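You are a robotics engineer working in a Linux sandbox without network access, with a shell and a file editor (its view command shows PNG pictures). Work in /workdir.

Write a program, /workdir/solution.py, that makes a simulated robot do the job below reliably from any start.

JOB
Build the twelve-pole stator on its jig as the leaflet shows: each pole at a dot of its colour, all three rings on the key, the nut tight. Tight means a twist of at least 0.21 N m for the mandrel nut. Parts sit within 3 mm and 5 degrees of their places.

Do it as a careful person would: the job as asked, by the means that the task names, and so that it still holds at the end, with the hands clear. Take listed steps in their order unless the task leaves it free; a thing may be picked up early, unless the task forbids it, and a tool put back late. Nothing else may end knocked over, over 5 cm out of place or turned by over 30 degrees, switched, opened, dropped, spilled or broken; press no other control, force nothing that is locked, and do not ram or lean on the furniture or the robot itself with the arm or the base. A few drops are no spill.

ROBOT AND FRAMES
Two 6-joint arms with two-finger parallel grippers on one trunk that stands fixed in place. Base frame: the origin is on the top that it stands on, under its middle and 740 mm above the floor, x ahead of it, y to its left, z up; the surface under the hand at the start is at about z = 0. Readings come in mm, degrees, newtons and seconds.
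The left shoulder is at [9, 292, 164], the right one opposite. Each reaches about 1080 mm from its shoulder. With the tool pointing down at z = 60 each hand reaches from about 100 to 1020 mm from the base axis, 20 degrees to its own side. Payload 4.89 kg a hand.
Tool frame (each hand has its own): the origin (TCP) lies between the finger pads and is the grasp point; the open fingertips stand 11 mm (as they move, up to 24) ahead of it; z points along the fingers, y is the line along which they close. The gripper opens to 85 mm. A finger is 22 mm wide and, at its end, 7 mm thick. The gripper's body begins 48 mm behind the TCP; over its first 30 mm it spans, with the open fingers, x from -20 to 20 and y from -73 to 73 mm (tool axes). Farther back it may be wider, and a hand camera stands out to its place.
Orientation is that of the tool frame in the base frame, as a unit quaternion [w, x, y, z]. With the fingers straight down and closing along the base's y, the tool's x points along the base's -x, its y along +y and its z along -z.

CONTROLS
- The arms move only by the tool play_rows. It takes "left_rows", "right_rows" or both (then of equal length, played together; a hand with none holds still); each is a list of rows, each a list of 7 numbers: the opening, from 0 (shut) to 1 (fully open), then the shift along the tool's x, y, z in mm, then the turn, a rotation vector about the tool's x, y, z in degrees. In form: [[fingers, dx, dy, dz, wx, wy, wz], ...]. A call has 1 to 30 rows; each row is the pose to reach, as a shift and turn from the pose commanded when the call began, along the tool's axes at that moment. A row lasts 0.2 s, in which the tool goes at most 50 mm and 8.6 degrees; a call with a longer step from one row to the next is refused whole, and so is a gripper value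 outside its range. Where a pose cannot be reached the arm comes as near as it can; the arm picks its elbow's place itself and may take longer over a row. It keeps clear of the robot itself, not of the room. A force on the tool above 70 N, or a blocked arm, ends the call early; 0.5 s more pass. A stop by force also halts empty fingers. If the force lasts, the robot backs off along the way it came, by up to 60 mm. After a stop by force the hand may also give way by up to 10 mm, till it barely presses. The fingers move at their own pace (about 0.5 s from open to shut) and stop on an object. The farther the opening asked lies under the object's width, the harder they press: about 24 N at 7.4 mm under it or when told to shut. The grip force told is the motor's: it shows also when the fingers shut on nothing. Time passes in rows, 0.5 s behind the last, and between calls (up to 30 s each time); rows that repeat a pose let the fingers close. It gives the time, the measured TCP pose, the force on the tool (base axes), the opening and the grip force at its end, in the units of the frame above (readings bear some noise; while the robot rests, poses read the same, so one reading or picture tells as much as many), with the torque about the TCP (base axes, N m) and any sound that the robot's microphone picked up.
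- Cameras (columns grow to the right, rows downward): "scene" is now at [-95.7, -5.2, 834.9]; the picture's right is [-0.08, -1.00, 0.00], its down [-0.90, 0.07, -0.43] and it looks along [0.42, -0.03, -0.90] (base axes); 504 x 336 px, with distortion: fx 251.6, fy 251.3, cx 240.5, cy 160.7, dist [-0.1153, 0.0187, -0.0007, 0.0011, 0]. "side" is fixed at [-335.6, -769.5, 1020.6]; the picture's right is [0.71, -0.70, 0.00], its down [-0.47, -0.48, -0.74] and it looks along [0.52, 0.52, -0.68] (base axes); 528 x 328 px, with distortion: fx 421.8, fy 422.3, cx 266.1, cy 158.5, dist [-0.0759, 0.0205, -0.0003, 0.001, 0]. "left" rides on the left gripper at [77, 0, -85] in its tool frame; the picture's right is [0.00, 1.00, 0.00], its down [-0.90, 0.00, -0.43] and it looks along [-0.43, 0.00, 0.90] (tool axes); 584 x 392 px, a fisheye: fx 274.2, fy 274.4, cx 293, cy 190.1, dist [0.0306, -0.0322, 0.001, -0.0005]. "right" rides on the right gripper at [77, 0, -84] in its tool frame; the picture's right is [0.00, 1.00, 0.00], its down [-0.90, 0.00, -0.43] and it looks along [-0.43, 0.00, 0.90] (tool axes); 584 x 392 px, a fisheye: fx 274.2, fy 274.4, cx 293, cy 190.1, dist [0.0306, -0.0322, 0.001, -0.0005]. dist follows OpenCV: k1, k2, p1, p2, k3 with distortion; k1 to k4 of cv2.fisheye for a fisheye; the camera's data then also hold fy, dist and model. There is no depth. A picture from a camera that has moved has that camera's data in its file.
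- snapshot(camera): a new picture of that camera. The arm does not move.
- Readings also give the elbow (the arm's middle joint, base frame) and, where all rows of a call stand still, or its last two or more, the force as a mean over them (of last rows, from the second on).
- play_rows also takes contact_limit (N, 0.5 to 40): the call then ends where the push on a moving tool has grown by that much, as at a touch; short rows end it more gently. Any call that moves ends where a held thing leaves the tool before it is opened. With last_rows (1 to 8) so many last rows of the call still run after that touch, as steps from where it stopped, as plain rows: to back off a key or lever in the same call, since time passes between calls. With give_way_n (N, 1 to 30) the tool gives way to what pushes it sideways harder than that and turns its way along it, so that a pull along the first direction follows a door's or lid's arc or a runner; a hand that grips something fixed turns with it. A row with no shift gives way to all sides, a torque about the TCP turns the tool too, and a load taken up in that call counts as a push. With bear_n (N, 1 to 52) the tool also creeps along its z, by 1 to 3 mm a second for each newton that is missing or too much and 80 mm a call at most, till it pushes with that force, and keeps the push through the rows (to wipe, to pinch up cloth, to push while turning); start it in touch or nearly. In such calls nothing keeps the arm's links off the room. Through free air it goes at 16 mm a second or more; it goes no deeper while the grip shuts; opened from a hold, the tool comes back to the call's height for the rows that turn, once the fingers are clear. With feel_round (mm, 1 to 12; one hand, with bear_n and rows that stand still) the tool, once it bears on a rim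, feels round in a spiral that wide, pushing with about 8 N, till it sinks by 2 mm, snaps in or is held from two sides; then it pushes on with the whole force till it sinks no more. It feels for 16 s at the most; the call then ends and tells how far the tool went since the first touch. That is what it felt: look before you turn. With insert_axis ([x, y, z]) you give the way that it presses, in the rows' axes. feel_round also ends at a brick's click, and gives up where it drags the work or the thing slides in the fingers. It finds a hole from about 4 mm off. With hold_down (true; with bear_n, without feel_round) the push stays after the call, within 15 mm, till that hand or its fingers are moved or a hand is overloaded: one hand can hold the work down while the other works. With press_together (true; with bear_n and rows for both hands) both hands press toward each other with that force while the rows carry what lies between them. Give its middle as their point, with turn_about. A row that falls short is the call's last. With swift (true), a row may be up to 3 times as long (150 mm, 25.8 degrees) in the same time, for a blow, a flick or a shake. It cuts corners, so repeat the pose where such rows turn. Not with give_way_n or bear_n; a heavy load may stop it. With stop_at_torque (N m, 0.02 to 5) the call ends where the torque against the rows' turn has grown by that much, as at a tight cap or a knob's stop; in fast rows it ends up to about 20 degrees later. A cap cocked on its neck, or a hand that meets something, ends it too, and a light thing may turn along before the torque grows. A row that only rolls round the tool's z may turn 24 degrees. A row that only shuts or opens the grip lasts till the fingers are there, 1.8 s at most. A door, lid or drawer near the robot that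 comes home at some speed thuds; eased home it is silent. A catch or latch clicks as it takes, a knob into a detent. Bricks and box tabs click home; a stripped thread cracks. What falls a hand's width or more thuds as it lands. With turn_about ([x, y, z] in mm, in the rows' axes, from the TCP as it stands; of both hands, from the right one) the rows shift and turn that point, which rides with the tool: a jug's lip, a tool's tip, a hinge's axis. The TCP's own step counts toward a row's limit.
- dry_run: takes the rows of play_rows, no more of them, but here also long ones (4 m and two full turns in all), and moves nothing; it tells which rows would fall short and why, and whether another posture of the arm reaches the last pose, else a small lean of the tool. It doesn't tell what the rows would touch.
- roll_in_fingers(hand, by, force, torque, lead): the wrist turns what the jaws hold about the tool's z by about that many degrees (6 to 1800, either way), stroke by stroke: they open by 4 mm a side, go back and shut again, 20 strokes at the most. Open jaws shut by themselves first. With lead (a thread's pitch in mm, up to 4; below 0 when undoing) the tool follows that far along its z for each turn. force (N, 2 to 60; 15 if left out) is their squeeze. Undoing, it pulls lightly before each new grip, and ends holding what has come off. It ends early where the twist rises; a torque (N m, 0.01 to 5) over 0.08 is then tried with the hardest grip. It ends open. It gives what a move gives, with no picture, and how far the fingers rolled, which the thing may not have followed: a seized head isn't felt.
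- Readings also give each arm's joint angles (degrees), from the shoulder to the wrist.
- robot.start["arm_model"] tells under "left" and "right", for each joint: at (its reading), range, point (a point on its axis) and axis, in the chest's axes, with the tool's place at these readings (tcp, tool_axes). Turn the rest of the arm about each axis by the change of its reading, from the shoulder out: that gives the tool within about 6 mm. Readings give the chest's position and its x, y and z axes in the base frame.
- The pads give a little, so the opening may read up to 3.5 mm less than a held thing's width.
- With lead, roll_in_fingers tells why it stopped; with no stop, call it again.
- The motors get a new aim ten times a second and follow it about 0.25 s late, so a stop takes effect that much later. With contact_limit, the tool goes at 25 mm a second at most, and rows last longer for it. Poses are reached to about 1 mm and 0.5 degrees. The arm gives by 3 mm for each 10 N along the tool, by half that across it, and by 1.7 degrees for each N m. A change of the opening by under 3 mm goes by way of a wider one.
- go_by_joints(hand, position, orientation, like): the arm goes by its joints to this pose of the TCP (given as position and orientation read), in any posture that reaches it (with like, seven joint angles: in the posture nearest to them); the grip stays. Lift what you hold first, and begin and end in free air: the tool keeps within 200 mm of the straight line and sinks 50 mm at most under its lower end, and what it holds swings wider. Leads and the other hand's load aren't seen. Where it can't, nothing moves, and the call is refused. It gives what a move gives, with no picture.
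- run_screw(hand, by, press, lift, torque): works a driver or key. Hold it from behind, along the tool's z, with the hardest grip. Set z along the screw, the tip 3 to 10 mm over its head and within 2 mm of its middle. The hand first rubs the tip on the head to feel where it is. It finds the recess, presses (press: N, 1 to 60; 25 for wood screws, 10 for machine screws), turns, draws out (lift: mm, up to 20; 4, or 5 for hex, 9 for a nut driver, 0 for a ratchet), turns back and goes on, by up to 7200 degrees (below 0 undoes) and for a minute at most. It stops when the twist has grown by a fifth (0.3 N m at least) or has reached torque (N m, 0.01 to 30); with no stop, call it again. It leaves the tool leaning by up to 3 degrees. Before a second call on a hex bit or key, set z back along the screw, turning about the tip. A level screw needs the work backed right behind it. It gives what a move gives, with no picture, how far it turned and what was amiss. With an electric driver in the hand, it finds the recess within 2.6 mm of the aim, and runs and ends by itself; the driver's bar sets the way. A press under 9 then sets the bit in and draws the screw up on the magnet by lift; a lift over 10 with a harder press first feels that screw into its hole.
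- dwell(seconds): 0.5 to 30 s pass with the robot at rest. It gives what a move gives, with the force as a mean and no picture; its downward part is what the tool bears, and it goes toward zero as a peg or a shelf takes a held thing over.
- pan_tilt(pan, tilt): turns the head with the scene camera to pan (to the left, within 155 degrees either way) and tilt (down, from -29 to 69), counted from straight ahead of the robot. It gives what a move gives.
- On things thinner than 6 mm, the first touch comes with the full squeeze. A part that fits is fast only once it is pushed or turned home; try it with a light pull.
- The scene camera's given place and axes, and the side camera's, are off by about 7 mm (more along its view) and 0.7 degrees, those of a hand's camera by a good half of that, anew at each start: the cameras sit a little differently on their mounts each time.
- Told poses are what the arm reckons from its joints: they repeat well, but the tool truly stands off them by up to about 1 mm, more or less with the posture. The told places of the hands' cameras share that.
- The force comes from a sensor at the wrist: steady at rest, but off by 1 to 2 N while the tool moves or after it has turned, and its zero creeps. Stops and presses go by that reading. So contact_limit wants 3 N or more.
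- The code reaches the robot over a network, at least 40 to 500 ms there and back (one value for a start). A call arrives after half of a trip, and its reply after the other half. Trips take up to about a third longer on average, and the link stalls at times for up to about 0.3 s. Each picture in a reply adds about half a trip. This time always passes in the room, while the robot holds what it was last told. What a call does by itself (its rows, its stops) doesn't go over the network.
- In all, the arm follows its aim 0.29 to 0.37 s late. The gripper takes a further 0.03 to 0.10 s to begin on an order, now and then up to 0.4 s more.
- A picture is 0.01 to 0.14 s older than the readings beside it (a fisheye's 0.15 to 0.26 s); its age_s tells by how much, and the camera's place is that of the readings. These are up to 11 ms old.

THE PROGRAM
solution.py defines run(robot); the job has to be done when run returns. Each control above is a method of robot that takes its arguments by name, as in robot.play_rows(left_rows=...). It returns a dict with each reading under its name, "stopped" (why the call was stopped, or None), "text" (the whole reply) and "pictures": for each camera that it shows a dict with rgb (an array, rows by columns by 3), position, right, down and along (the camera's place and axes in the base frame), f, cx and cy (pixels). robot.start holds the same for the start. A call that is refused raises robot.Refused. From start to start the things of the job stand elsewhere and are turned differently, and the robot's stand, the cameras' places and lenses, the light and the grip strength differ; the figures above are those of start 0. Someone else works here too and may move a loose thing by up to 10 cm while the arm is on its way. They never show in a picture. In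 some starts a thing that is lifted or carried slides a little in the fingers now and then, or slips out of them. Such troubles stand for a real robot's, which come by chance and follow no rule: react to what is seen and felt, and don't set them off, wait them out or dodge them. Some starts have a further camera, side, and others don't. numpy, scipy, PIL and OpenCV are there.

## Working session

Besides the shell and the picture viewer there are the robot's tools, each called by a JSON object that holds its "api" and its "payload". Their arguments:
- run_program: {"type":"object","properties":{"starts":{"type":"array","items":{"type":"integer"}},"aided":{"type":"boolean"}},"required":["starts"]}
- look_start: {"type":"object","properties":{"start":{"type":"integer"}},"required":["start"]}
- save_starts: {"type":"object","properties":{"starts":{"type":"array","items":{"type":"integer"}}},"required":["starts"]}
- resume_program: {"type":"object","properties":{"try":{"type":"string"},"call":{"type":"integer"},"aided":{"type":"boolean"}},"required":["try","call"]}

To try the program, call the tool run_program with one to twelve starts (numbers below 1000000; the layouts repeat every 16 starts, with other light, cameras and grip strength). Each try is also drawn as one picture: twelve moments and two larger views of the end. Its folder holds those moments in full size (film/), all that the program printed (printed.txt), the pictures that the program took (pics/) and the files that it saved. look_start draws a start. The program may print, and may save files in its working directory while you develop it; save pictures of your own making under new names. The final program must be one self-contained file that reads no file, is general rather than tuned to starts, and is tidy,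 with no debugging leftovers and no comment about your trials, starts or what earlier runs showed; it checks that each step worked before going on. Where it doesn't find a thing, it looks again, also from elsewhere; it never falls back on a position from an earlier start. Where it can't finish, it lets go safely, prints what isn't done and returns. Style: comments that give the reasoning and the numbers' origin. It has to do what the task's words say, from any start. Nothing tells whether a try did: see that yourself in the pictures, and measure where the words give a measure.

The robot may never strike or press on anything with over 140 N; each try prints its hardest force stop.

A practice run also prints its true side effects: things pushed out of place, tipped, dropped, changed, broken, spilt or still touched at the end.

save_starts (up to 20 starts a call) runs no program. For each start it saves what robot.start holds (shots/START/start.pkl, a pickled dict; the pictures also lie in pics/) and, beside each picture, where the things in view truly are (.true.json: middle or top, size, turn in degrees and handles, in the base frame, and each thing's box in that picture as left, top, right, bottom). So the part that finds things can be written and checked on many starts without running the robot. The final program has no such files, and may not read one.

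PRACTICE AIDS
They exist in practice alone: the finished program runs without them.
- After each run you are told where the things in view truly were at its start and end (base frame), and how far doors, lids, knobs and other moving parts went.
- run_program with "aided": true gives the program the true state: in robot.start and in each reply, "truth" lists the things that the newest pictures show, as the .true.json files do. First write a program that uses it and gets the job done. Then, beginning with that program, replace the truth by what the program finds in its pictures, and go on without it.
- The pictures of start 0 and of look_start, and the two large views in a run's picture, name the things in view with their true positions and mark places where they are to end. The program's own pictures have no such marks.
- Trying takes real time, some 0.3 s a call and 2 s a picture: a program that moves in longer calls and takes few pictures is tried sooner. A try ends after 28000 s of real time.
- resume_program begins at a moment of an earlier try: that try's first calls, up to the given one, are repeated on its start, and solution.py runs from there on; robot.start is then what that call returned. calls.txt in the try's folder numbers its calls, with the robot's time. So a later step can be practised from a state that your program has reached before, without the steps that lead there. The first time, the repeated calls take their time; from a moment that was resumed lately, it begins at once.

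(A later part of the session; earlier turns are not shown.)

```bash
cd /workdir/dev/src; cat d_jig.py e_parts.py
```

```text
# ---------------------------------------------------------------- finding the jig and the leaflet

def find_jig(view):
    """The jig's rough pose from its pattern of dots (which repeats every 90 degrees)."""
    pitch = 2.0
    grid = level_grid((0, -400), (600, 400), pitch, PLATE_TOP)
    rgb, inside = view.sample(grid)
    maps = colour_maps(rgb)
    spots = {name: np.minimum(cv2.GaussianBlur(maps[name] * inside, (0, 0), 2) * 4, 1) for name in POLE_COLOURS}
    best, jig = 7.0, None  # more than seven of the twelve dots have to show
    for angle in range(0, 90, 3):
        offsets = np.round(turned(DOTS[:, :2], angle) / pitch).astype(int)
        votes = sum(np.roll(spots[name], -offset, (0, 1)) for name, offset in zip(DOT_COLOURS, offsets))
        votes = cv2.GaussianBlur(votes, (0, 0), 1)
        if votes.max() > best:
            best, jig = votes.max(), shift(*grid.reshape(-1, 3)[votes.argmax(), :2]) @ turn(z=angle)
    return jig


def find_dots(view, jig):
    """Numbers and pixels of the dots that show whole near where the jig's pose puts them."""
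    window = level_grid((-12, -12), (12, 12), 0.5, 0)
    offsets = window[..., :2].reshape(-1, 2)
    numbers, pixels = [], []
    for number, dot in enumerate(carry(jig, DOTS)):
        for _ in range(4):
            rgb, inside = view.sample(dot + window)
            rgb = cv2.GaussianBlur(rgb, (0, 0), 1)
            saturation = np.ptp(rgb, axis=-1) / (rgb.max(-1) + 8)
            plate, paint = np.percentile(saturation, [40, 95])
            weights = np.clip((saturation - plate) / (paint - plate + 1e-6) * 3 - 1, 0, 1).ravel() + 1e-9
            dot[:2] += weights @ offsets / weights.sum()
        radii = 2 * np.sqrt(np.linalg.eigvalsh(np.cov(offsets.T, aweights=weights)))
        coloured = colour_maps(rgb)[DOT_COLOURS[number]].ravel() @ weights > 0.3 * weights.sum()
        if inside.all() and coloured and 4.5 < radii[0] and radii[1] < min(6.2, 1.1 * radii[0]):  # a dot's is 5 mm
            numbers.append(number)
            pixels.append(view.project(dot))
    return numbers, np.reshape(pixels, (-1, 2))


def calibrate(views, jig):
    """The camera's true mount and the jig's pose, from views of the dots from all sides.

    Also returns the misfit in pixels, which is infinite if too few dots were seen.
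    """
    mount = NOMINAL_MOUNT
    for _ in range(2):
        found = [find_dots(view, jig) for view in views]
        if sum(len(numbers) >= 6 for numbers, _ in found) < 4:
            return mount, jig, np.inf

        def poses(x, start=jig):
            return NOMINAL_MOUNT @ nudge(x[:6]), shift(*x[6:9]) @ start @ turn(z=x[9])

        def misfit(x):
            mount, jig = poses(x)
            errors = [x[:3] / 30, x[3:6] / 3, [jig[2, 3]]]  # the mount is near its nominal place, the bench at z = 0
            for view, (numbers, pixels) in zip(views, found):
                view.camera = view.tool @ mount
                errors.append((view.project(carry(jig, DOTS[numbers])) - pixels).ravel())
            return np.concatenate(errors)

        best = least_squares(misfit, np.zeros(10), loss="soft_l1", f_scale=0.5).x
        mount, jig = poses(best)
    return mount, jig, float(np.median(np.abs(misfit(best))))


def jig_seen_in(view, jig):
    """The jig's pose by the dots in one view. That takes out the arm's error in this posture."""
    numbers, pixels = find_dots(view, jig)
    if len(numbers) < 3:
        log('  dots', len(numbers))
        return jig

    def misfit(offset):
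        return np.append(view.project(carry(shift(*offset) @ jig, DOTS[numbers])) - pixels, offset / 2)

    offset = least_squares(misfit, np.zeros(2), loss="soft_l1", f_scale=0.5).x
    log('  dots', len(numbers), offset)
    return shift(*offset) @ jig if length(offset) < 2.5 else jig


def face_the_key(views, jig):
    """Of the four headings that the dots allow, the one with the key; None if it doesn't show.
    From the side the key stands out by 2 mm from the mandrel, dark against the plate."""
    strip = np.array([[[x, 0, z] for x in (11.3, 15.0)] for z in range(24, 64, 2)])

    def darkness(pose):
        eyes = [np.abs(carry(inverse(pose), view.camera[:3, 3])) for view in views]
        shades = [view.sample(carry(pose, strip))[0].mean((0, 2))
                  for view, (x, y, _) in zip(views, eyes) if y > max(50, 2 * x)]
        return max((1 - key / plate for key, plate in shades), default=0.0)

    best = max((jig @ turn(z=angle) for angle in (0, 90, 180, 270)), key=darkness)
    return best if darkness(best) > 0.38 else None  # the key gives over 0.6, the mandrel's blur under 0.3


LEAFLET_WIDTH, LEAFLET_HEIGHT, LEAFLET_LEAN = 420.0, 297.0, 31.0  # an A3 sheet that leans back


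def find_leaflet(view):
    """The pose of the middle of the leaflet's foot: where its outline has bright paper just inside."""
    half, margin = LEAFLET_WIDTH / 2, 8.0
    pairs = [[[0, y, z + inward], [0, y, z - inward]] for y in np.linspace(-190, 190, 8)
             for z, inward in ((0, margin), (LEAFLET_HEIGHT, -margin))]
    pairs += [[[0, y + inward, z], [0, y - inward, z]] for z in np.linspace(20, 270, 6)
              for y, inward in ((-half, margin), (half, -margin))]
    feet = level_grid((380, -350), (700, 350), 6.0, 5.0).reshape(-1, 1, 3)
    best, foot = -np.inf, None
    for angle in range(-24, 25, 2):
        outline = carry(turn(z=angle) @ turn(y=LEAFLET_LEAN), pairs).reshape(1, -1, 3)
        shade = np.log(view.sample(feet + outline)[0].min(-1).clip(1))
        votes = (shade[:, ::2] - shade[:, 1::2]).clip(-0.2, 0.2).sum(1)
        if votes.max() > best:
            best, foot = votes.max(), shift(*feet[votes > votes.max() - 0.05, 0].mean(0)) @ turn(z=angle)
    return foot


# ---------------------------------------------------------------- finding the parts

PAINT = {"terminal ring": "green", **{colour: colour for colour in POLE_COLOURS}}


def edge_field(picture, faint):
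    """Each pixel's edge direction as cosine and sine of twice its angle, so that it
    doesn't matter which side is darker. Faint edges and soft shadows count little."""
    sharp = cv2.GaussianBlur(picture, (0, 0), 0.7) - 0.8 * cv2.GaussianBlur(picture, (0, 0), 2.5)
    dx, dy = (cv2.Sobel(sharp, cv2.CV_32F, *order, scale=1 / 8) for order in ((1, 0), (0, 1)))
    xx, yy, xy = (np.einsum("ijk,ijk->ij", *pair) for pair in ((dx, dx), (dy, dy), (dx, dy)))
    nearby = cv2.GaussianBlur(xx + yy, (0, 0), 2)
    return np.dstack([xx - yy, 2 * xy]) / (xx + yy + 0.5 * nearby + faint ** 2)[..., None]


class Traits:
    """What a view shows round a point, and what a model would show there: edges, paint and accents."""

    def __init__(self, view, point, span, pitch):
        self.pitch = max(pitch, length(point - view.camera[:3, 3]) / view.focal[0])
        size = int(span / self.pitch) * 2 + 3
        self.patch = Patch(view, point, 2 * size, self.pitch / 2)
        rgb = cv2.resize(self.patch.rgb, (size, size), interpolation=cv2.INTER_AREA)
        hidden = grow(~self.patch.inside | (self.patch.screen < self.patch.distance), 3)
        self.usable = (~hidden[::2, ::2]).astype(np.float32)
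        self.colours = colour_maps(rgb)
        self.edges = edge_field(np.log(rgb.clip(0) + 15), 0.015)

    def spectrum(self, picture):
        return fft.rfft2(np.atleast_3d(picture).transpose(2, 0, 1), (fft.next_fast_len(len(self.usable), True),) * 2)

    def seen(self, name):
        paint = self.colours[PAINT[name]] if name in PAINT else 0 * self.usable
        accent = sum(self.colours[colour] for colour in (POLE_COLOURS if name == "terminal ring" else ["copper"]))
        return np.dstack([self.edges, paint, accent]) * self.usable[..., None]

    def expected(self, name, attitude):
        """The model with its middle in the middle of the patch."""
        shape = SHAPES[name]
        size = int(shape.radius / self.pitch) * 2 + 3
        in_camera = inverse(self.patch.camera) @ attitude
        in_camera[:3, 3] = [0, 0, self.patch.distance] - in_camera[:3, :3] @ shape.middle
        cap, plastic = np.append(False, shape.is_cap), shape.material == PLASTIC
        # Any shades will do that differ between caps, walls, materials and background.
        shades = np.column_stack([cap * (1 + 0.4 * np.sin(2.4 * shape.tone)), 0.4 * (shape.tone > 0) + plastic,
                                  plastic * (name in PAINT), shape.material == ACCENT]).astype(np.float32)
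        picture = cv2.resize(shades[shape.draw(in_camera, self.patch.focal, 2 * size)], (size, size),
                             interpolation=cv2.INTER_AREA)
        return np.dstack([edge_field(cv2.GaussianBlur(picture, (0, 0), 0.6), 0.03), picture[..., 2:]])

    def offsets(self, points):
        """Of points from the patch's middle, in pixels."""
        local = carry(inverse(self.patch.camera), points)
        return (local[..., :2] / local[..., 2:] * self.patch.focal / 2).astype(np.float32)

    def match(self, spectrum, expected, offsets):
        """How much of the expected traits shows with the model's middle at each offset,
        and how much of them is in sight there. spectrum is that of the traits seen."""
        margin = len(expected) // 2
        in_sight = cv2.blur(self.usable, (margin, margin))[margin:-margin, margin:-margin] * (expected ** 2).sum()
        shown = fft.irfft2((spectrum * self.spectrum(expected).conj()).sum(0), (spectrum.shape[1],) * 2)
        return cv2.remap(np.dstack([shown[:len(in_sight), :len(in_sight)], in_sight]),
                         offsets + len(in_sight) // 2, None, cv2.INTER_LINEAR)


def best_views(views, point, count):
    """The views that see the surroundings of a point from nearest and most from above."""
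    around = point + level_grid((-20, -20), (20, 20), 20, 0)

    def worth(view):
        sight = view.camera[:3, 3] - point
        return view.shows(around).mean() ** 2 * sight[2] / length(sight) ** 2

    worths = np.array([worth(view) for view in views])
    return [views[i] for i in np.argsort(-worths)[:count] if worths[i] > 0.45 * worths.max()]


def resting_height(shape, attitude):
    """Of the part's middle over what it lies on."""
    return -((shape.corners - shape.middle) @ attitude[2, :3]).min()


def layers(centre, reach, pitch, heights):
    return np.vstack([level_grid(centre[:2] - reach, centre[:2] + reach, pitch, z) for z in heights])


def search(name, traits, middles, attitudes):
    """Tries the model in each attitude at each of the middles. Returns each attitude's best pose, best first."""
    prepared = [(trait, trait.spectrum(trait.seen(name)), trait.offsets(middles)) for trait in traits]
    found = []
    for attitude in attitudes:
        shown, in_sight = np.moveaxis(sum(trait.match(spectrum, trait.expected(name, attitude), offsets)
                                          for trait, spectrum, offsets in prepared), -1, 0)
        evidence = shown / np.sqrt(np.maximum(in_sight, 0.5 * in_sight.max() + 1))
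        best = np.unravel_index(evidence.argmax(), evidence.shape)
        found.append((evidence[best], shift(*middles[best]) @ attitude @ shift(*-SHAPES[name].middle)))
    return [pose for _, pose in sorted(found, key=lambda entry: -entry[0])]


def attitude_of(pose):
    return shift(*-pose[:3, 3]) @ pose


def standing(name):
    """The upright attitudes that look different, the keyway aside."""
    angles = {"hub": range(0, 30, 5), "star ring": range(0, 30, 5), "flange": [0], "nut": [0]}
    return [turn(z=angle) for angle in angles.get(name, range(0, 360, 10))]


def lying_anyhow(name):
    """Attitudes that leave no gap wider than 30 degrees for a pole, and 20 for a round part."""
    step = 30 if name in POLE_COLOURS else 20
    rolls = range(0, 360, 30) if name in POLE_COLOURS else range(0, 360, 60) if name == "terminal ring" else [0]
    return [turn(z=angle) @ turn(y=lean) @ turn(z=roll) for lean in range(0, 181, step) for roll in rolls
            for angle in np.arange(0, 360, 360 / max(1, round(360 / step * np.sin(np.radians(lean)))))]


def likeness(name, pose, views):
    """The shares of the model's edges and of its telling colour that the views show in their places."""
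    shape, shown, in_sight = SHAPES[name], np.zeros(4), np.zeros(4)
    for view in views:
        traits = Traits(view, carry(pose, shape.middle), shape.radius, 0.7)
        expected = traits.expected(name, pose)
        shown += (expected * traits.seen(name)).sum((0, 1))
        in_sight += (expected ** 2 * traits.usable[..., None]).sum((0, 1))
    # An accent that is out of sight counts as shown.
    edges, paint, accent = (np.add.reduceat(shown, [0, 2, 3]) + [0, 0, 5]) / (np.add.reduceat(in_sight, [0, 2, 3]) + 5)
    if name == "terminal ring" and tilt(pose) < 90:  # only its posts tell which side is up
        return edges, min(paint, 2 * accent)
    return edges, paint if name in PAINT else accent if name == "star ring" else 1.0


class Part:
    """A part as fitted to some views, from a first guess at its pose."""

    def __init__(self, name, guess, views, leeway=(20, 20, 3, 5, 5, 20), **options):
        self.name, self.shape = name, SHAPES[name]
        if name in ("flange", "nut"):  # their outlines don't tell their turn
            leeway = (*leeway[:5], 0.01)
        if name == "hub" and tilt(guess) > 90:  # its two faces look alike
            guess = guess @ shift(z=self.shape.height) @ turn(x=180)
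        self.pose, self.score = fit(self.shape, guess, views, leeway, **options)
        self.edges, self.colour = likeness(name, self.pose, views)
        # True fits score above 0.9, and show half of their edges and of their colour.
        # Of a lying pole's bobbin only thin edges may show, whose colour is washed out.
        lies = tilt(self.pose) > 45
        self.convincing = self.score > 0.6 and self.edges > 0.35 and self.colour > (0.2 if lies and self.shape is POLE else 0.35)
        self.merit = self.score * self.edges * min(self.colour, 0.8) * (0.85 if lies else 1)  # in doubt, it stands
        self.certain = self.shape is POLE or self.merit > 0.6  # false fits of the round parts reach 0.5

    @property
    def middle(self):
        return carry(self.pose, self.shape.middle)

    def shows_in(self, view):
        """False if the view has the part's place in sight, but not the part."""
        if view.shows(carry(self.pose, self.shape.corners)[None]).mean() < 0.5:
            return True
        edges, colour = likeness(self.name, self.pose, [view])
        return edges > 0.45 or min(edges, colour) > 0.27

    def refitted(self, views):
        """A closer fit. A part that is nearly upright stands flat."""
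        if tilt(self.pose) > (7 if self.name == "nut" else 2.5):  # the small, round nut's tilt is hard to see
            return Part(self.name, self.pose, views, FREE, stages=(1.0,))
        flat = shift(*self.middle) @ turn(z=heading(self.pose)) @ shift(*-self.shape.middle)
        return Part(self.name, flat, views, (20, 20, 3, 0.05, 0.05, 20), stages=(1.0,))

    def blocks(self):
        """The part as obstacles."""
        if self.shape is POLE:
            return [block((-10.3, -11.3, 0), (10.3, 11.3, 41.4), self.pose), block((-16, -12, 7), (14, 12, 28), self.pose)]
        return drum(self.shape.corners[:, 0].max(), 0, max(self.shape.height, 18), self.pose)  # 18: the terminal posts


def fit_anyhow(name, middles, views, count=4):
    """The likeliest fits of a part in any attitude, with its middle near one of the given ones."""
    shape, centre = SHAPES[name], middles.mean((0, 1))
    span = np.linalg.norm(middles - centre, axis=-1).max() + shape.radius + 8
    traits = [Traits(view, centre, span, 1.3) for view in views]
    parts, guesses = [], search(name, traits, middles, lying_anyhow(name))[:count]
    if shape is not POLE:  # most likely it lies flat, on one side or the other
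        guesses += [search(name, traits, middles, [turn(x=angle) @ attitude for attitude in standing(name)])[0]
                    for angle in (0, 180)]
    for guess in guesses:
        middle = carry(guess, shape.middle)
        traits = [Traits(view, middle, shape.radius + 16, 1.0) for view in views]
        for step in (12, 5):
            nearby = [attitude_of(guess) @ turn(*angles) for angles in itertools.product((0, -step, step), repeat=3)]
            guess = search(name, traits, layers(middle, 6, 1.0, middle[2] + np.arange(-6, 7, 3)), nearby)[0]
        parts.append(Part(name, guess, views, FREE))
    if shape is POLE:  # it looks much the same end for end, about the middle of its steel or of its bobbin
        best = max(parts, key=lambda part: part.merit).pose
        parts += [Part(name, best @ shift(z=2 * z) @ turn(x=180), views, FREE) for z in (17.5, 20.7)]
    return parts


def locate(name, point, reach, views, may_have_fallen=False):
    """The best fit of a part within some reach of a point."""
    shape = SHAPES[name]
    traits = [Traits(view, np.append(point[:2], shape.height / 2), 1.3 * reach + shape.radius + 8, 1.0) for view in views]
    heights = shape.height / 2 + np.array([0, 4])  # a tray is 4 mm thick
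    guesses = search(name, traits, layers(point, reach, 1.0, heights), standing(name))
    others = [guess for guess in guesses if apart(guess, guesses[0])[1] > 40]
    parts = [Part(name, guess, views) for guess in guesses[:1] + others[:1]]
    if may_have_fallen:
        parts += fit_anyhow(name, layers(point, reach + 8, 1.5, max(point[2], 18) + np.arange(-12, 9, 4)), views)
    return max(parts, key=lambda part: part.merit)


def find_keyway(part, views):
    """Turns a ring's pose so that its x axis points to the keyway: the stretch just outside
    the bore that doesn't look like the face beside it. Returns whether that is beyond doubt."""
    width, signs = 23, np.zeros(360)  # in degrees
    rings = np.stack([at_height(circle(radius, 360), part.shape.height - 0.3) for radius in (11.2, 11.7, 13.8, 14.3)])
    for view in views:
        centred, _ = fit(part.shape, part.pose, [view], (2, 2, 0.01, 0.01, 0.01, 0.01), stages=(1.0,))
        points = carry(centred, rings)
        shade = ndimage.gaussian_filter1d(np.log(view.sample(points)[0].clip(0) + 15), 2, axis=1, mode="wrap")
        odd = ndimage.uniform_filter1d(np.linalg.norm(shade[:2].mean(0) - shade[2:].mean(0), axis=1), width, mode="wrap")
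        sides = np.array([np.roll(odd, width), np.roll(odd, -width)])
        clear = ndimage.minimum_filter1d(view.shows(points).all(0), 3 * width, mode="wrap")
        signs += clear * (odd - (sides.max(0) + sides.mean(0)) / 2)
    angle = int(signs.argmax())
    # Teeth, tabs and posts tell the turn more finely, if only up to their own spacing.
    spacing = {"flange": 1, "terminal ring": 360}.get(part.name, 30)
    part.pose = part.pose @ turn(z=spacing * round(angle / spacing))
    return part.name == "terminal ring" or signs[angle] > 2.2 * max(np.roll(signs, -angle)[25:-25].max(), 0.08)


def spot(views, low, high):
    """Points in a rectangle of the bench where a part may be: (paint or None, point), the likeliest first."""
    tile, pitch, spots = 96.0, 1.6, []
    disc = (np.hypot(*np.mgrid[-8:9, -8:9]) < 8).astype(np.float32)  # about a pole's width
    for centre in level_grid(np.add(low, tile / 2), high, tile, 15).reshape(-1, 3):
        traits = [Traits(view, centre, 118, pitch) for view in best_views(views, centre, 3)]
        points = layers(centre, tile / 2 + 12, pitch, [2])
        # The flange's model answers to all three rings. The bars are half of what true parts reach.
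        for name, bar in {"red": 0.12, "yellow": 0.12, "blue": 0.12, "flange": 0.3, "nut": 0.38, "hub": 0.17}.items():
            if name in POLE_COLOURS:
                trials = [[(trait.colours[name] * trait.usable, disc) for trait in traits]]
            else:
                trials = [[(trait.seen(name), trait.expected(name, attitude)) for trait in traits]
                          for attitude in standing(name)[::2]]
            share, middles = np.zeros(points.shape[:2]), points + SHAPES[name].middle
            for trial in trials if traits else ():
                sums = sum(cv2.dilate(trait.match(trait.spectrum(seen), expected, trait.offsets(middles)), None)
                           for trait, (seen, expected) in zip(traits, trial))
                share = np.maximum(share, sums[..., 0] / np.maximum(sums[..., 1], 0.4 * sums[..., 1].max() + 1))
            share = cv2.GaussianBlur(share, (0, 0), 0.8)
            peaks = ((share > bar) & (share == ndimage.maximum_filter(share, 25)))[1:-1, 1:-1]
            spots += [(value / bar, PAINT.get(name), point)
                      for value, point in zip(share[1:-1, 1:-1][peaks], points[1:-1, 1:-1][peaks])]
    return [entry[1:] for entry in sorted(spots, key=lambda entry: -entry[0])]


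def identify(paint, point, views):
    """The part at a spotted point, or None."""
    near = best_views(views, point, 5)
    for hand in dict.fromkeys(view.hand for view in near):  # one arm's views at a time: the two differ by up to 2 mm
        own = [view for view in near if view.hand == hand][:3]
        if paint:
            fits = [locate(paint, point, 14, own)]
            fits += [] if fits[0].convincing else [locate(paint, point, 14, own[:2], may_have_fallen=True)]
        else:
            fits = [locate(name, point, 10, own) for name in SHAPES if name not in POLE_COLOURS]
        fits = [part for part in fits if part.convincing]
        if fits:
            # The steel parts' models fit the coloured rings nearly as well as their own do.
            return max(fits, key=lambda part: ("ring" in part.name, part.merit))
    return None


def find_parts(views, low, high, is_free):
    """The parts that the views show in a rectangle of the bench, where is_free(point) allows one."""
    parts, tried = [], []
    for paint, point in spot(views, low, high):
        known = [length((part.middle - point)[:2]) < part.shape.radius for part in parts]
        known += [other == paint and length(place - point) < 8 for other, place in tried]
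        if is_free(point) and not any(known):
            tried.append((paint, point))
            part = identify(paint, point, views)
            if part and all(length(part.middle - other.middle) > 15 for other in parts):
                parts.append(part)
    return parts


# Weights of red, green and blue that answer to a paint, but neither to grey nor to copper.
TINTS = {"red": (1, -2, 1), "yellow": (-1, 2, -1), "blue": (-1, 0, 1)}


def twisted(angle):
    """A pole's turn about its dovetail."""
    return shift(-13) @ turn(z=angle) @ shift(13)


def twist_of(name, seat, views):
    """A seated pole's twist, from above: the angle at which the painted edges of its
    bridge and its outer flange run best along the rows and columns of a grid."""
    grid = level_grid((-7, -10), (13.5, 10), 0.4, 39.5)

    def sharpness(angle, view):
        rgb = view.sample(carry(seat @ twisted(angle), grid))[0]
        paint = ndimage.gaussian_filter((np.sqrt(rgb.clip(0)) @ TINTS[name]).clip(0), 0.8)
        bridge, flange = paint[:34, 10:-10].mean(0), paint[32:].mean(1)
        return (np.diff(bridge) ** 2).sum() + (np.diff(flange) ** 2).sum()

    return float(max(np.arange(-10, 10.1, 0.5), key=lambda angle: sum(sharpness(angle, view) for view in views)))


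def shows_in_seat(part, view):
    """Whether a view from above shows a part in its seat. A pole's empty seat shows the grey plate."""
    if part.shape is POLE:
        colours = colour_maps(view.sample(carry(part.pose, level_grid((-7, -6), (7, 6), 0.5, 36)))[0])
        log('  sight', (colours[part.name] + colours["copper"]).mean().round(2))
        return (colours[part.name] + colours["copper"]).mean() > 0.4
    found = Part(part.name, part.pose, [view], (3, 3, 0.3, 0.2, 0.2, 10))
    log('  sight', part.name[:4], difference(part.pose, found.pose)[[0,1,5]].round(1), np.array([found.score, found.edges, found.colour]))
    return found.convincing and all(np.less(apart(found.pose, part.pose), (3, 5)))
```

```bash
cd /workdir/dev/src; cat f_arm.py g_cell.py
```

```text
# ---------------------------------------------------------------- keeping clear

class Setback(Exception):
    """A step did not go as planned."""


class Unreachable(Setback):
    """A move was not begun, since the arm can't make it."""


class Impasse(Exception):
    """The job can't go on."""


def block(low, high, pose=np.eye(4), rounding=0.0):
    """An obstacle: a box between two corners in the pose's frame, grown by a rounding."""
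    low, high = np.array(low, float), np.array(high, float)
    return inverse(pose @ shift(*(low + high) / 2)), (high - low) / 2, rounding


def rod(start, end, radius):
    along = unit(np.subtract(end, start))
    across = unit(np.cross(along, [0.31, 0.57, 0.76]))
    return block((0, 0, 0), (0, 0, length(np.subtract(end, start))),
                 frame(across, np.cross(along, across), along, start), radius)


def gaps(balls, obstacles):
    """The gap of each obstacle to each ball (a row of x, y, z and radius)."""
    poses, halves, roundings = map(np.array, zip(*obstacles))
    beyond = np.abs(balls[:, :3] @ poses[:, :3, :3].swapaxes(1, 2) + poses[:, None, :3, 3]) - halves[:, None]
    return np.linalg.norm(np.maximum(beyond, 0), axis=2) + np.minimum(beyond.max(2), 0) - roundings[:, None] - balls[:, 3]


def clearance(balls, obstacles):
    return gaps(balls, obstacles).min()


def drum(radius, low, high, pose):
    """An upright cylinder, as a star of boxes."""
    half = 0.27 * radius
    return [block((-radius, -half, low), (radius, half, high), pose @ turn(z=angle)) for angle in range(0, 180, 30)]


def bench_block(top):
    return block((-2000, -2000, -100), (2000, 2000, top))


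# The head's mast with its bracket and foot, as triangulated.
MAST = [rod((0, 0, 105), (-200, 0, 800), 18), block((-110, -25, 85), (74, 25, 108)),
        block((-20, -20, -50), (20, 20, 60), rounding=25), block((-240, -70, 770), (-60, 70, 920))]


def walls(jig):
    """The jig is bolted to the bench, 615 mm from the wall on the left and 500 mm from the one behind."""
    place = shift(*jig[:2, 3])
    return [block((-2000, 612, -100), (2000, 900, 2000), place), block((497, -2000, -100), (800, 2000, 2000), place)]


def leaflet_block(foot):
    half = LEAFLET_WIDTH / 2 + 10
    return block((0, -half, 0), (140, half, LEAFLET_HEIGHT), foot @ turn(y=LEAFLET_LEAN))


# ---------------------------------------------------------------- the arms

DOWN = turn(y=180)      # the fingers point down, the camera is on the robot's side
FULL_OPENING = 85.0
ROW_SHIFT, ROW_TURN = 45.0, 8.0  # a little under a row's limits
TRAVEL_HEIGHT = 160.0   # of the TCP: a held pole clears the mandrel by 20 mm
OPEN_BENCH = np.array([300.0, 1.0])

# The ways up from the bench, plainest first: to what height, how far toward the open bench, how far
# away from the arm's own foot, and how late it bends. An early bend gets out from under something.
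RISES = [(TRAVEL_HEIGHT, 0, 0, 2), (TRAVEL_HEIGHT, 70, 0, 2), (280, 0, 0, 2), (280, 70, 0, 2),
         (TRAVEL_HEIGHT, 70, 0, 1), (TRAVEL_HEIGHT, 50, 60, 1), (TRAVEL_HEIGHT, 160, 0, 2), (380, 160, 0, 2),
         (TRAVEL_HEIGHT, 70, 0, 0.5), (220, 70, 90, 0.5), (220, 0, 110, 0.5)]


def finger_points(opening):
    """Points all over the fingers and their links, in the tool frame."""
    boxes = gripper_boxes(opening)[:-1]
    shares = np.array(list(itertools.product(np.linspace(0, 1, 4), repeat=3)))
    return (boxes[:, :1] + shares * (boxes[:, 1:] - boxes[:, :1])).reshape(-1, 3)


def hand_balls(tool, opening):
    """Balls that stand for fingers, palm, wrist and camera."""
    rest = np.array([[0, 0, -90, 42], [0, 0, -120, 42], [0, 0, -160, 44], [0, 0, -200, 46], [0, 0, -228, 46],
                     [0, 0, -255, 48], [80, 0, -98, 26], [48, 0, -115, 24]])
    balls = np.vstack([at_height(finger_points(opening), 0), rest])
    return np.column_stack([carry(tool, balls[:, :3]), balls[:, 3]])


def underside(balls):
    return (balls[:, 2] - balls[:, 3]).min()


class Arm:
    """One arm: its geometry, its moves and its camera."""

    def __init__(self, robot, hand):
        self.robot, self.hand = robot, hand
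        model = robot.start["arm_model"][hand]
        chest = frame(*robot.start["chest axes"], robot.start["chest position"])
        self.used = np.any(model["axis"], axis=1)  # of the seven joints told, six exist
        self.rest_points = carry(chest, model["point"])[self.used]
        self.rest_axes = np.array([unit(axis) for axis in np.array(model["axis"])[self.used] @ chest[:3, :3].T])
        self.rest_joints = np.array(model["at"])[self.used]
        self.rest_tool = chest @ frame(*model["tool_axes"], model["tcp"])
        self.limits = np.array(model["range"])[self.used] + [4, -4]
        self.limits[2] = 15, 156  # short of straight, and of the forearm meeting the arm's foot
        self.limits[4] = 20, 160  # short of the wrist's axes lining up
        self.base = self.rest_points[0]
        self.mount, self.jig, self.parked_at = NOMINAL_MOUNT, None, None
        self.read(robot.start)
        self.aim, self.asked_opening = self.pose, FULL_OPENING

    # Geometry

    def bearing(self, point):
        return np.degrees(np.arctan2(point[1] - self.base[1], point[0] - self.base[0]))

    def chain(self, joints):
        """The tool's pose, and each joint's point and axis."""
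        moved, points, axes = np.eye(4), [], []
        for point, axis, angle in zip(self.rest_points, self.rest_axes, joints - self.rest_joints):
            points.append(carry(moved, point))
            axes.append(moved[:3, :3] @ axis)
            swing = turn(*axis * angle)
            swing[:3, 3] = point - swing[:3, :3] @ point
            moved = moved @ swing
        return moved @ self.rest_tool, np.array(points), np.array(axes)

    def solve(self, pose, near=None, slack=0.0):
        """Joint angles for a pose, with the elbow up or close to given ones; None if out of reach.
        A joint at its limit may fall short by the slack."""
        if near is None:
            wrist = carry(pose, [0, 0, -242]) - self.base
            # The wrist sits 134 mm to the inner side of the arm's plane.
            swing = np.arctan2(wrist[1], wrist[0]) * self.rest_axes[0, 2] - np.arcsin(min(1, 134 / length(wrist[:2])))
            joints = np.array([np.degrees(swing), 10.0, 110.0, 120.0, 90.0, 0.0])
            now = self.chain(joints)[0]
            twist = inverse(now) @ pose
            joints[5] = np.degrees(np.arctan2(twist[1, 0] - twist[0, 1], twist[0, 0] + twist[1, 1]))
            joints[5] *= np.sign(self.rest_axes[5] @ self.rest_tool[:3, 2])
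        else:
            joints = np.array(near, float)
        for _ in range(20):
            now, points, axes = self.chain(joints)
            error = np.concatenate([pose[:3, 3] - now[:3, 3], rotation_vector(pose @ inverse(now))])
            if length(error) < 0.05:
                joints[5] = wrap(joints[5]) if near is None else joints[5]
                allowed = joints.clip(*self.limits.T)
                return allowed if np.abs(allowed - joints).max() <= slack else None
            jacobian = np.vstack([np.radians(np.cross(axes, now[:3, 3] - points)).T, axes.T])
            step = np.linalg.solve(jacobian.T @ jacobian + 1e-3 * np.eye(6), jacobian.T @ error)
            joints += step * min(1.0, 30 / np.abs(step).max())
        return None

    def links(self, joints):
        """The tool's pose and the links as (start, end, radius), from the foot outward."""
        tool, (base, shoulder, elbow, wrist1, wrist2, wrist3), _ = self.chain(joints)
        inward = unit(shoulder - base)
        return tool, [(base * [1, 1, 0], base * [1, 1, 0.1], 76), (base * [1, 1, 0], base * [1, 1, 1.1], 62),
                      (base, shoulder + 20 * inward, 64), (shoulder, elbow + 131 * inward, 56),
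                      (elbow, elbow + 150 * inward, 63), (elbow, wrist1, 46),
                      (wrist1 - 15 * inward, wrist2, 46), (wrist2 + 15 * unit(wrist2 - wrist3), wrist3, 46)]

    def body(self, joints):
        """The whole arm as obstacles for the other one."""
        tool, links = self.links(joints)
        return [rod(*link) for link in links] + [block((-45, -75, -300), (105, 75, 25), tool)]

    def room(self, joints, opening, obstacles):
        """The least gap of the arm to the obstacles, to itself and, but for the hand, to the work."""
        tool, links = self.links(joints)
        hand = hand_balls(tool, opening)
        if self.asked_opening == 0:  # a ball round whatever is held
            hand = np.vstack([hand, [*carry(tool, [0, 0, 24]), 34]])
        rest = np.vstack([at_height(np.linspace(start, end, 2 + int(length(end - start) / 50)), radius)
                          for start, end, radius in links[2:-1]])  # the hand's balls include the last link
        work = [bench_block(47)]  # up to the top of a pole on a tray
        work += [] if self.jig is None else [rod(self.jig[:3, 3], carry(self.jig, [0, 0, 45]), 55)]
        return min(clearance(np.vstack([hand, rest]), obstacles), clearance(rest, work),
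                   clearance(hand, [rod(*link) for link in links[:6]]))

    def swing_through(self, postures):
        """Joint angles, a row apart, along straight lines in joint space."""
        path = [postures[0]]
        for start, end in zip(postures, postures[1:]):
            if np.abs(start - end).max() > 0.05:
                probes = [self.chain(joints)[0] for joints in np.linspace(start, end, 7)]
                rows = 6 * np.max([np.divide(apart(a, b), (ROW_SHIFT, ROW_TURN)) for a, b in zip(probes, probes[1:])])
                path += list(np.linspace(start, end, int(rows) + 2)[1:])
        return path

    def route(self, goal, opening, obstacles):
        """The poses along a free path to a posture, or None. It rises, crosses and comes
        down, by a wider way where the short one is blocked."""
        ends = self.joints, goal
        needed = min(12.0, *(self.room(joints, opening, obstacles) - 1 for joints in ends))
        lowest = min(TRAVEL_HEIGHT, *(self.chain(joints)[0][2, 3] for joints in ends)) - 8

        def free_path(*postures):
            path = [] if any(joints is None for joints in postures) else self.swing_through(postures)
            free = (self.chain(joints)[0][2, 3] > lowest and self.room(joints, opening, obstacles) > needed for joints in path)
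            return path if all(free) else []

        @functools.lru_cache(None)
        def rise(end, number):
            (height, inward, outward, lateness), pose = RISES[number], self.chain(ends[end])[0]
            aside = inward * unit(OPEN_BENCH - pose[:2, 3]) + outward * unit(pose[:2, 3] - self.base[:2])
            up = max(0.0, height - pose[2, 3])
            path = free_path(ends[end], *(self.solve(shift(*aside * share ** lateness, up * share) @ pose, ends[end], 20)
                                          for share in (0.15, 0.35, 0.6, 1.0)))
            return path if end or len(path) < 2 or self.can_follow([self.chain(joints)[0] for joints in path[1:]]) else []

        own_side = self.solve(shift(330, 0.3 * self.base[1], 280) @ DOWN)
        own_side[5] = (self.joints[5] + goal[5]) / 2
        for first, last, stops in sorted(itertools.product(range(len(RISES)), range(len(RISES)), range(2)), key=sum):
            if rise(1, last) and rise(0, first):
                crossing = free_path(rise(0, first)[-1], *[own_side] * stops, rise(1, last)[-1])
                if crossing:
                    return [self.chain(joints)[0] for joints in rise(0, first)[1:] + crossing[1:-1] + rise(1, last)[::-1]]
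        return None

    # Moves

    def read(self, reply):
        w, x, y, z = reply[self.hand + "_orientation"]
        self.pose = shift(*reply[self.hand + "_position"])
        self.pose[:3, :3] = Rotation.from_quat([x, y, z, w]).as_matrix()
        self.joints = np.array(reply[self.hand + "_joint angles"])[self.used]
        self.opening = float(np.clip(reply[self.hand + "_width"], 0, FULL_OPENING))
        self.force = np.array(reply.get(self.hand + "_mean force", reply[self.hand + "_wrist_force"]))
        self.reply = reply

    def rows(self, poses):
        return {self.hand + "_rows": [[self.asked_opening / FULL_OPENING, *difference(self.aim, pose).tolist()]
                                      for pose in poses]}

    def follow(self, poses, **options):
        """Plays a row for each pose. Returns True if a touch that was asked for ended it.

        Rows count from the pose last commanded, which the robot doesn't tell, so it is kept here.
        """
        for first in range(0, len(poses), 20):  # 20 rows turn by less than half a turn
            part = poses[first:first + 20]
            self.read(self.robot.play_rows(**self.rows(part), **options))
            self.parked_at = None
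            stopped = self.reply["stopped"]
            if stopped and "as was asked" in stopped:
                # The command now lies on the line that was played, as far along as the tool got.
                line = difference(self.aim, part[-1])
                share = difference(self.aim, self.pose)[:3] @ line[:3] / max(line[:3] @ line[:3], 1e-6)
                self.aim = self.aim @ nudge(line * np.clip(share, 0, 1))
                return True
            if stopped or "out of reach" in self.reply["text"] or apart(self.pose, part[-1])[0] > 15:
                self.aim = self.pose
                raise Setback((stopped or f"the {self.hand} arm fell short").split(";")[0])
            self.aim = part[-1]
        return False

    def can_follow(self, poses, by_any_way=False):
        """Asks the robot, which keeps a wider berth of itself than the model here does."""
        answer = self.robot.dry_run(**self.rows(poses))["text"]
        if "fall short" in answer: log('  unreachable', by_any_way, len(poses), poses[-1][:3,3], answer[answer.find('('):][:110])
        return "fall short" not in answer or by_any_way and "another posture" in answer

    def confirm(self, poses, by_any_way=False):
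        if not self.can_follow(poses, by_any_way):
            raise Unreachable(f"the {self.hand} arm would meet the robot")

    def renew_aim(self):
        """The commanded pose drifts from the one kept here, by a little at each stop. A move by joints sets it anew."""
        x, y, z, w = Rotation.from_matrix(self.aim[:3, :3]).as_quat().tolist()
        try:
            self.read(self.robot.go_by_joints(hand=self.hand, position=self.aim[:3, 3].tolist(), orientation=[w, x, y, z],
                                              like=self.reply[self.hand + "_joint angles"]))
        except self.robot.Refused as refusal:
            raise Unreachable(str(refusal)) from None

    def move(self, pose, pace=ROW_SHIFT, rest=0, **options):
        """Goes straight to a pose at pace mm a row, and stays for some rows."""
        line = difference(self.aim, pose)
        count = int(max(length(line[:3]) / pace, length(line[3:]) / ROW_TURN)) + 1
        return self.follow([self.aim @ nudge(line * (i + 1) / count) for i in range(count)] + [pose] * rest, **options)

    def set_opening(self, opening, rest=3):
        self.asked_opening = float(np.clip(opening, 0, FULL_OPENING))
        self.follow([self.aim] * rest)

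    def roll(self, by, lead, torque):
        """Turns a nut between the fingers, and leaves them open. Returns whether the torque was reached."""
        self.read(self.robot.roll_in_fingers(hand=self.hand, by=by, lead=lead, torque=torque))
        self.aim, self.asked_opening = self.pose, self.opening
        log('  roll', self.pose[:3,3], self.reply['text'][self.reply['text'].find('fingers rolled'):].replace(chr(10),'|'))
        return "rose to the torque asked for" in self.reply["text"]

    def look(self, obstacles=()):
        picture = self.robot.snapshot(camera=self.hand)["pictures"][self.hand]
        # The picture tells the tool's turn with one digit more than the readings do.
        tool = frame(picture["right"], picture["down"], picture["along"], picture["position"]) @ inverse(NOMINAL_MOUNT)
        tool[:3, 3] = self.pose[:3, 3]
        fingers = [block(*box, tool) for box in gripper_boxes(self.opening)[:-1]]
        return View(picture, tool @ self.mount, self.hand, tool, [*fingers, *obstacles])


def looking_at(point, distance, yaw, lean, above_middle=0.0):
    """The tool pose whose camera has the point at that distance, so many degrees above the
    picture's middle. The camera looks straight down at a lean of 25.5 degrees."""
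    pose = turn(z=yaw) @ DOWN @ turn(y=lean)
    return shift(*point - carry(pose @ NOMINAL_MOUNT @ turn(x=above_middle), [0, 0, distance])) @ pose


# ---------------------------------------------------------------- the two arms together

# An idle arm stands upright, with its hand 690 mm up and so above the other arm. Only
# its shoulder is then in the way, and that is swung to one of these angles.
PARKING_SWINGS = (10.0, 35.0, 60.0, 75.0, -12.0)


def parked(swing):
    return np.array([swing, 0.0, 32.0, 32.0, 90.0, 0.0])


class Cell:
    """Moves one arm at a time, with the other one out of its way."""

    def __init__(self, robot):
        self.robot = robot
        self.arms = [Arm(robot, "left"), Arm(robot, "right")]
        self.leaflet = find_leaflet(self.fixed_view(robot.start["pictures"]["scene"]))
        self.fixtures = MAST + [leaflet_block(self.leaflet)]
        self.jig = None

    @staticmethod
    def fixed_view(picture):
        return View(picture, frame(picture["right"], picture["down"], picture["along"], picture["position"]))

    def other(self, arm):
        return self.arms[arm is self.arms[0]]

    def obstacles(self, arm, swing=None):
        other = self.other(arm)
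        return self.fixtures + other.body(other.joints if swing is None else parked(swing))

    def reach(self, arm, poses, opening):
        """How an arm can take some poses in a row: the room that it has there (up to
        20 mm), its first posture and the other arm's swing. None if it can't."""
        postures = []
        for pose in poses:
            postures.append(arm.solve(pose, postures[-1] if postures else None))
            if postures[-1] is None:
                return None
        best = None
        for swing in sorted(PARKING_SWINGS, key=lambda swing: swing != self.other(arm).parked_at):
            obstacles = self.obstacles(arm, swing)
            room = min(20.0, *(arm.room(joints, opening, obstacles) for joints in postures))
            if room > (best[0] + 0.5 if best else 2.0):
                best = room, postures[0], swing
            if room >= min(20.0, *(arm.room(joints, opening, self.fixtures) for joints in postures)):
                break
        return best

    def travel(self, arm, joints, pose=None, then=()):
        path = arm.route(joints, max(arm.opening, arm.asked_opening), self.obstacles(arm))
        if path is None:
            raise Unreachable(f"no free way for the {arm.hand} arm")
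        path += [path[-1] if pose is None else pose] * 2  # at rest, so that a picture taken next is not one from the way
        for first in range(0, len(path), 20):
            arm.confirm(path[first:first + 20] + list(then if first + 20 >= len(path) else ()))
            arm.follow(path[first:first + 20])

    def park(self, arm, swing):
        if arm.parked_at != swing:
            self.travel(arm, parked(swing))
            arm.parked_at = swing

    def go(self, arm, pose, then=()):
        """Brings an arm to a pose, such that the poses which follow can be taken too."""
        way = self.reach(arm, [pose, *then], arm.asked_opening or arm.opening)
        if way is None:
            raise Unreachable(f"the {arm.hand} arm can't reach {np.round(pose[:3, 3])}")
        _, joints, swing = way
        if self.other(arm).parked_at != swing:
            try:
                self.park(self.other(arm), swing)
            except Unreachable:
                self.park(arm, PARKING_SWINGS[0])
                self.park(self.other(arm), swing)
        if then:
            arm.confirm([min(then, key=lambda pose: pose[2, 3])], by_any_way=True)
        self.travel(arm, joints, pose, then)
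        if then or apart(arm.aim, arm.pose)[0] > 3:
            arm.renew_aim()

    def view_from(self, arm, poses):
        """A picture from the first of the poses that the arm gets to with room to spare."""
        for pose in poses:
            if self.jig is not None and clearance(hand_balls(pose, arm.asked_opening), drum(30, 0, 95, self.jig)) < 10:
                continue  # too near the finished stack's top
            way = self.reach(arm, [pose], arm.asked_opening)
            if way and way[0] >= 15:
                try:
                    self.go(arm, pose)
                    return arm.look(self.obstacles(arm))
                except Unreachable:
                    continue
        return None

    def calibrate(self, arm):
        """Finds the jig and this hand's camera mount. Returns the views taken."""
        arm.asked_opening = FULL_OPENING
        for y in (0, 150, -150, 0):
            overview = self.view_from(arm, [looking_at(np.array([300, y, 0]), 380, 0, 15)])
            jig = overview and find_jig(overview)
            if jig is None:
                continue
            if self.jig is None:
                self.fixtures += walls(jig)
            self.jig = jig
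            # Views from all round tell the mount's shift from the jig's; different leans tell its height.
            middle, views = carry(jig, [0, 0, PLATE_TOP]), [overview]
            for yaw, distance, lean, above in ((90, 230, 0, 5), (10, 210, 20, 8), (-50, 280, -18, 0),
                                               (-100, 215, 0, 18), (-180, 235, 0, 0)):
                yaws = (yaw + np.array([0, 15, -15, 35, -35, -60, 100])) * np.sign(arm.base[1])
                view = self.view_from(arm, [looking_at(middle, distance, angle, lean, above) for angle in yaws])
                views += [view] if view else []
            mount, jig, misfit = calibrate(views, jig)
            jig = face_the_key(views, jig) if misfit < 0.5 else None
            if jig is not None:
                arm.mount, arm.jig, self.jig = mount, jig, jig
                return views
        raise Setback("the jig was not found")
```

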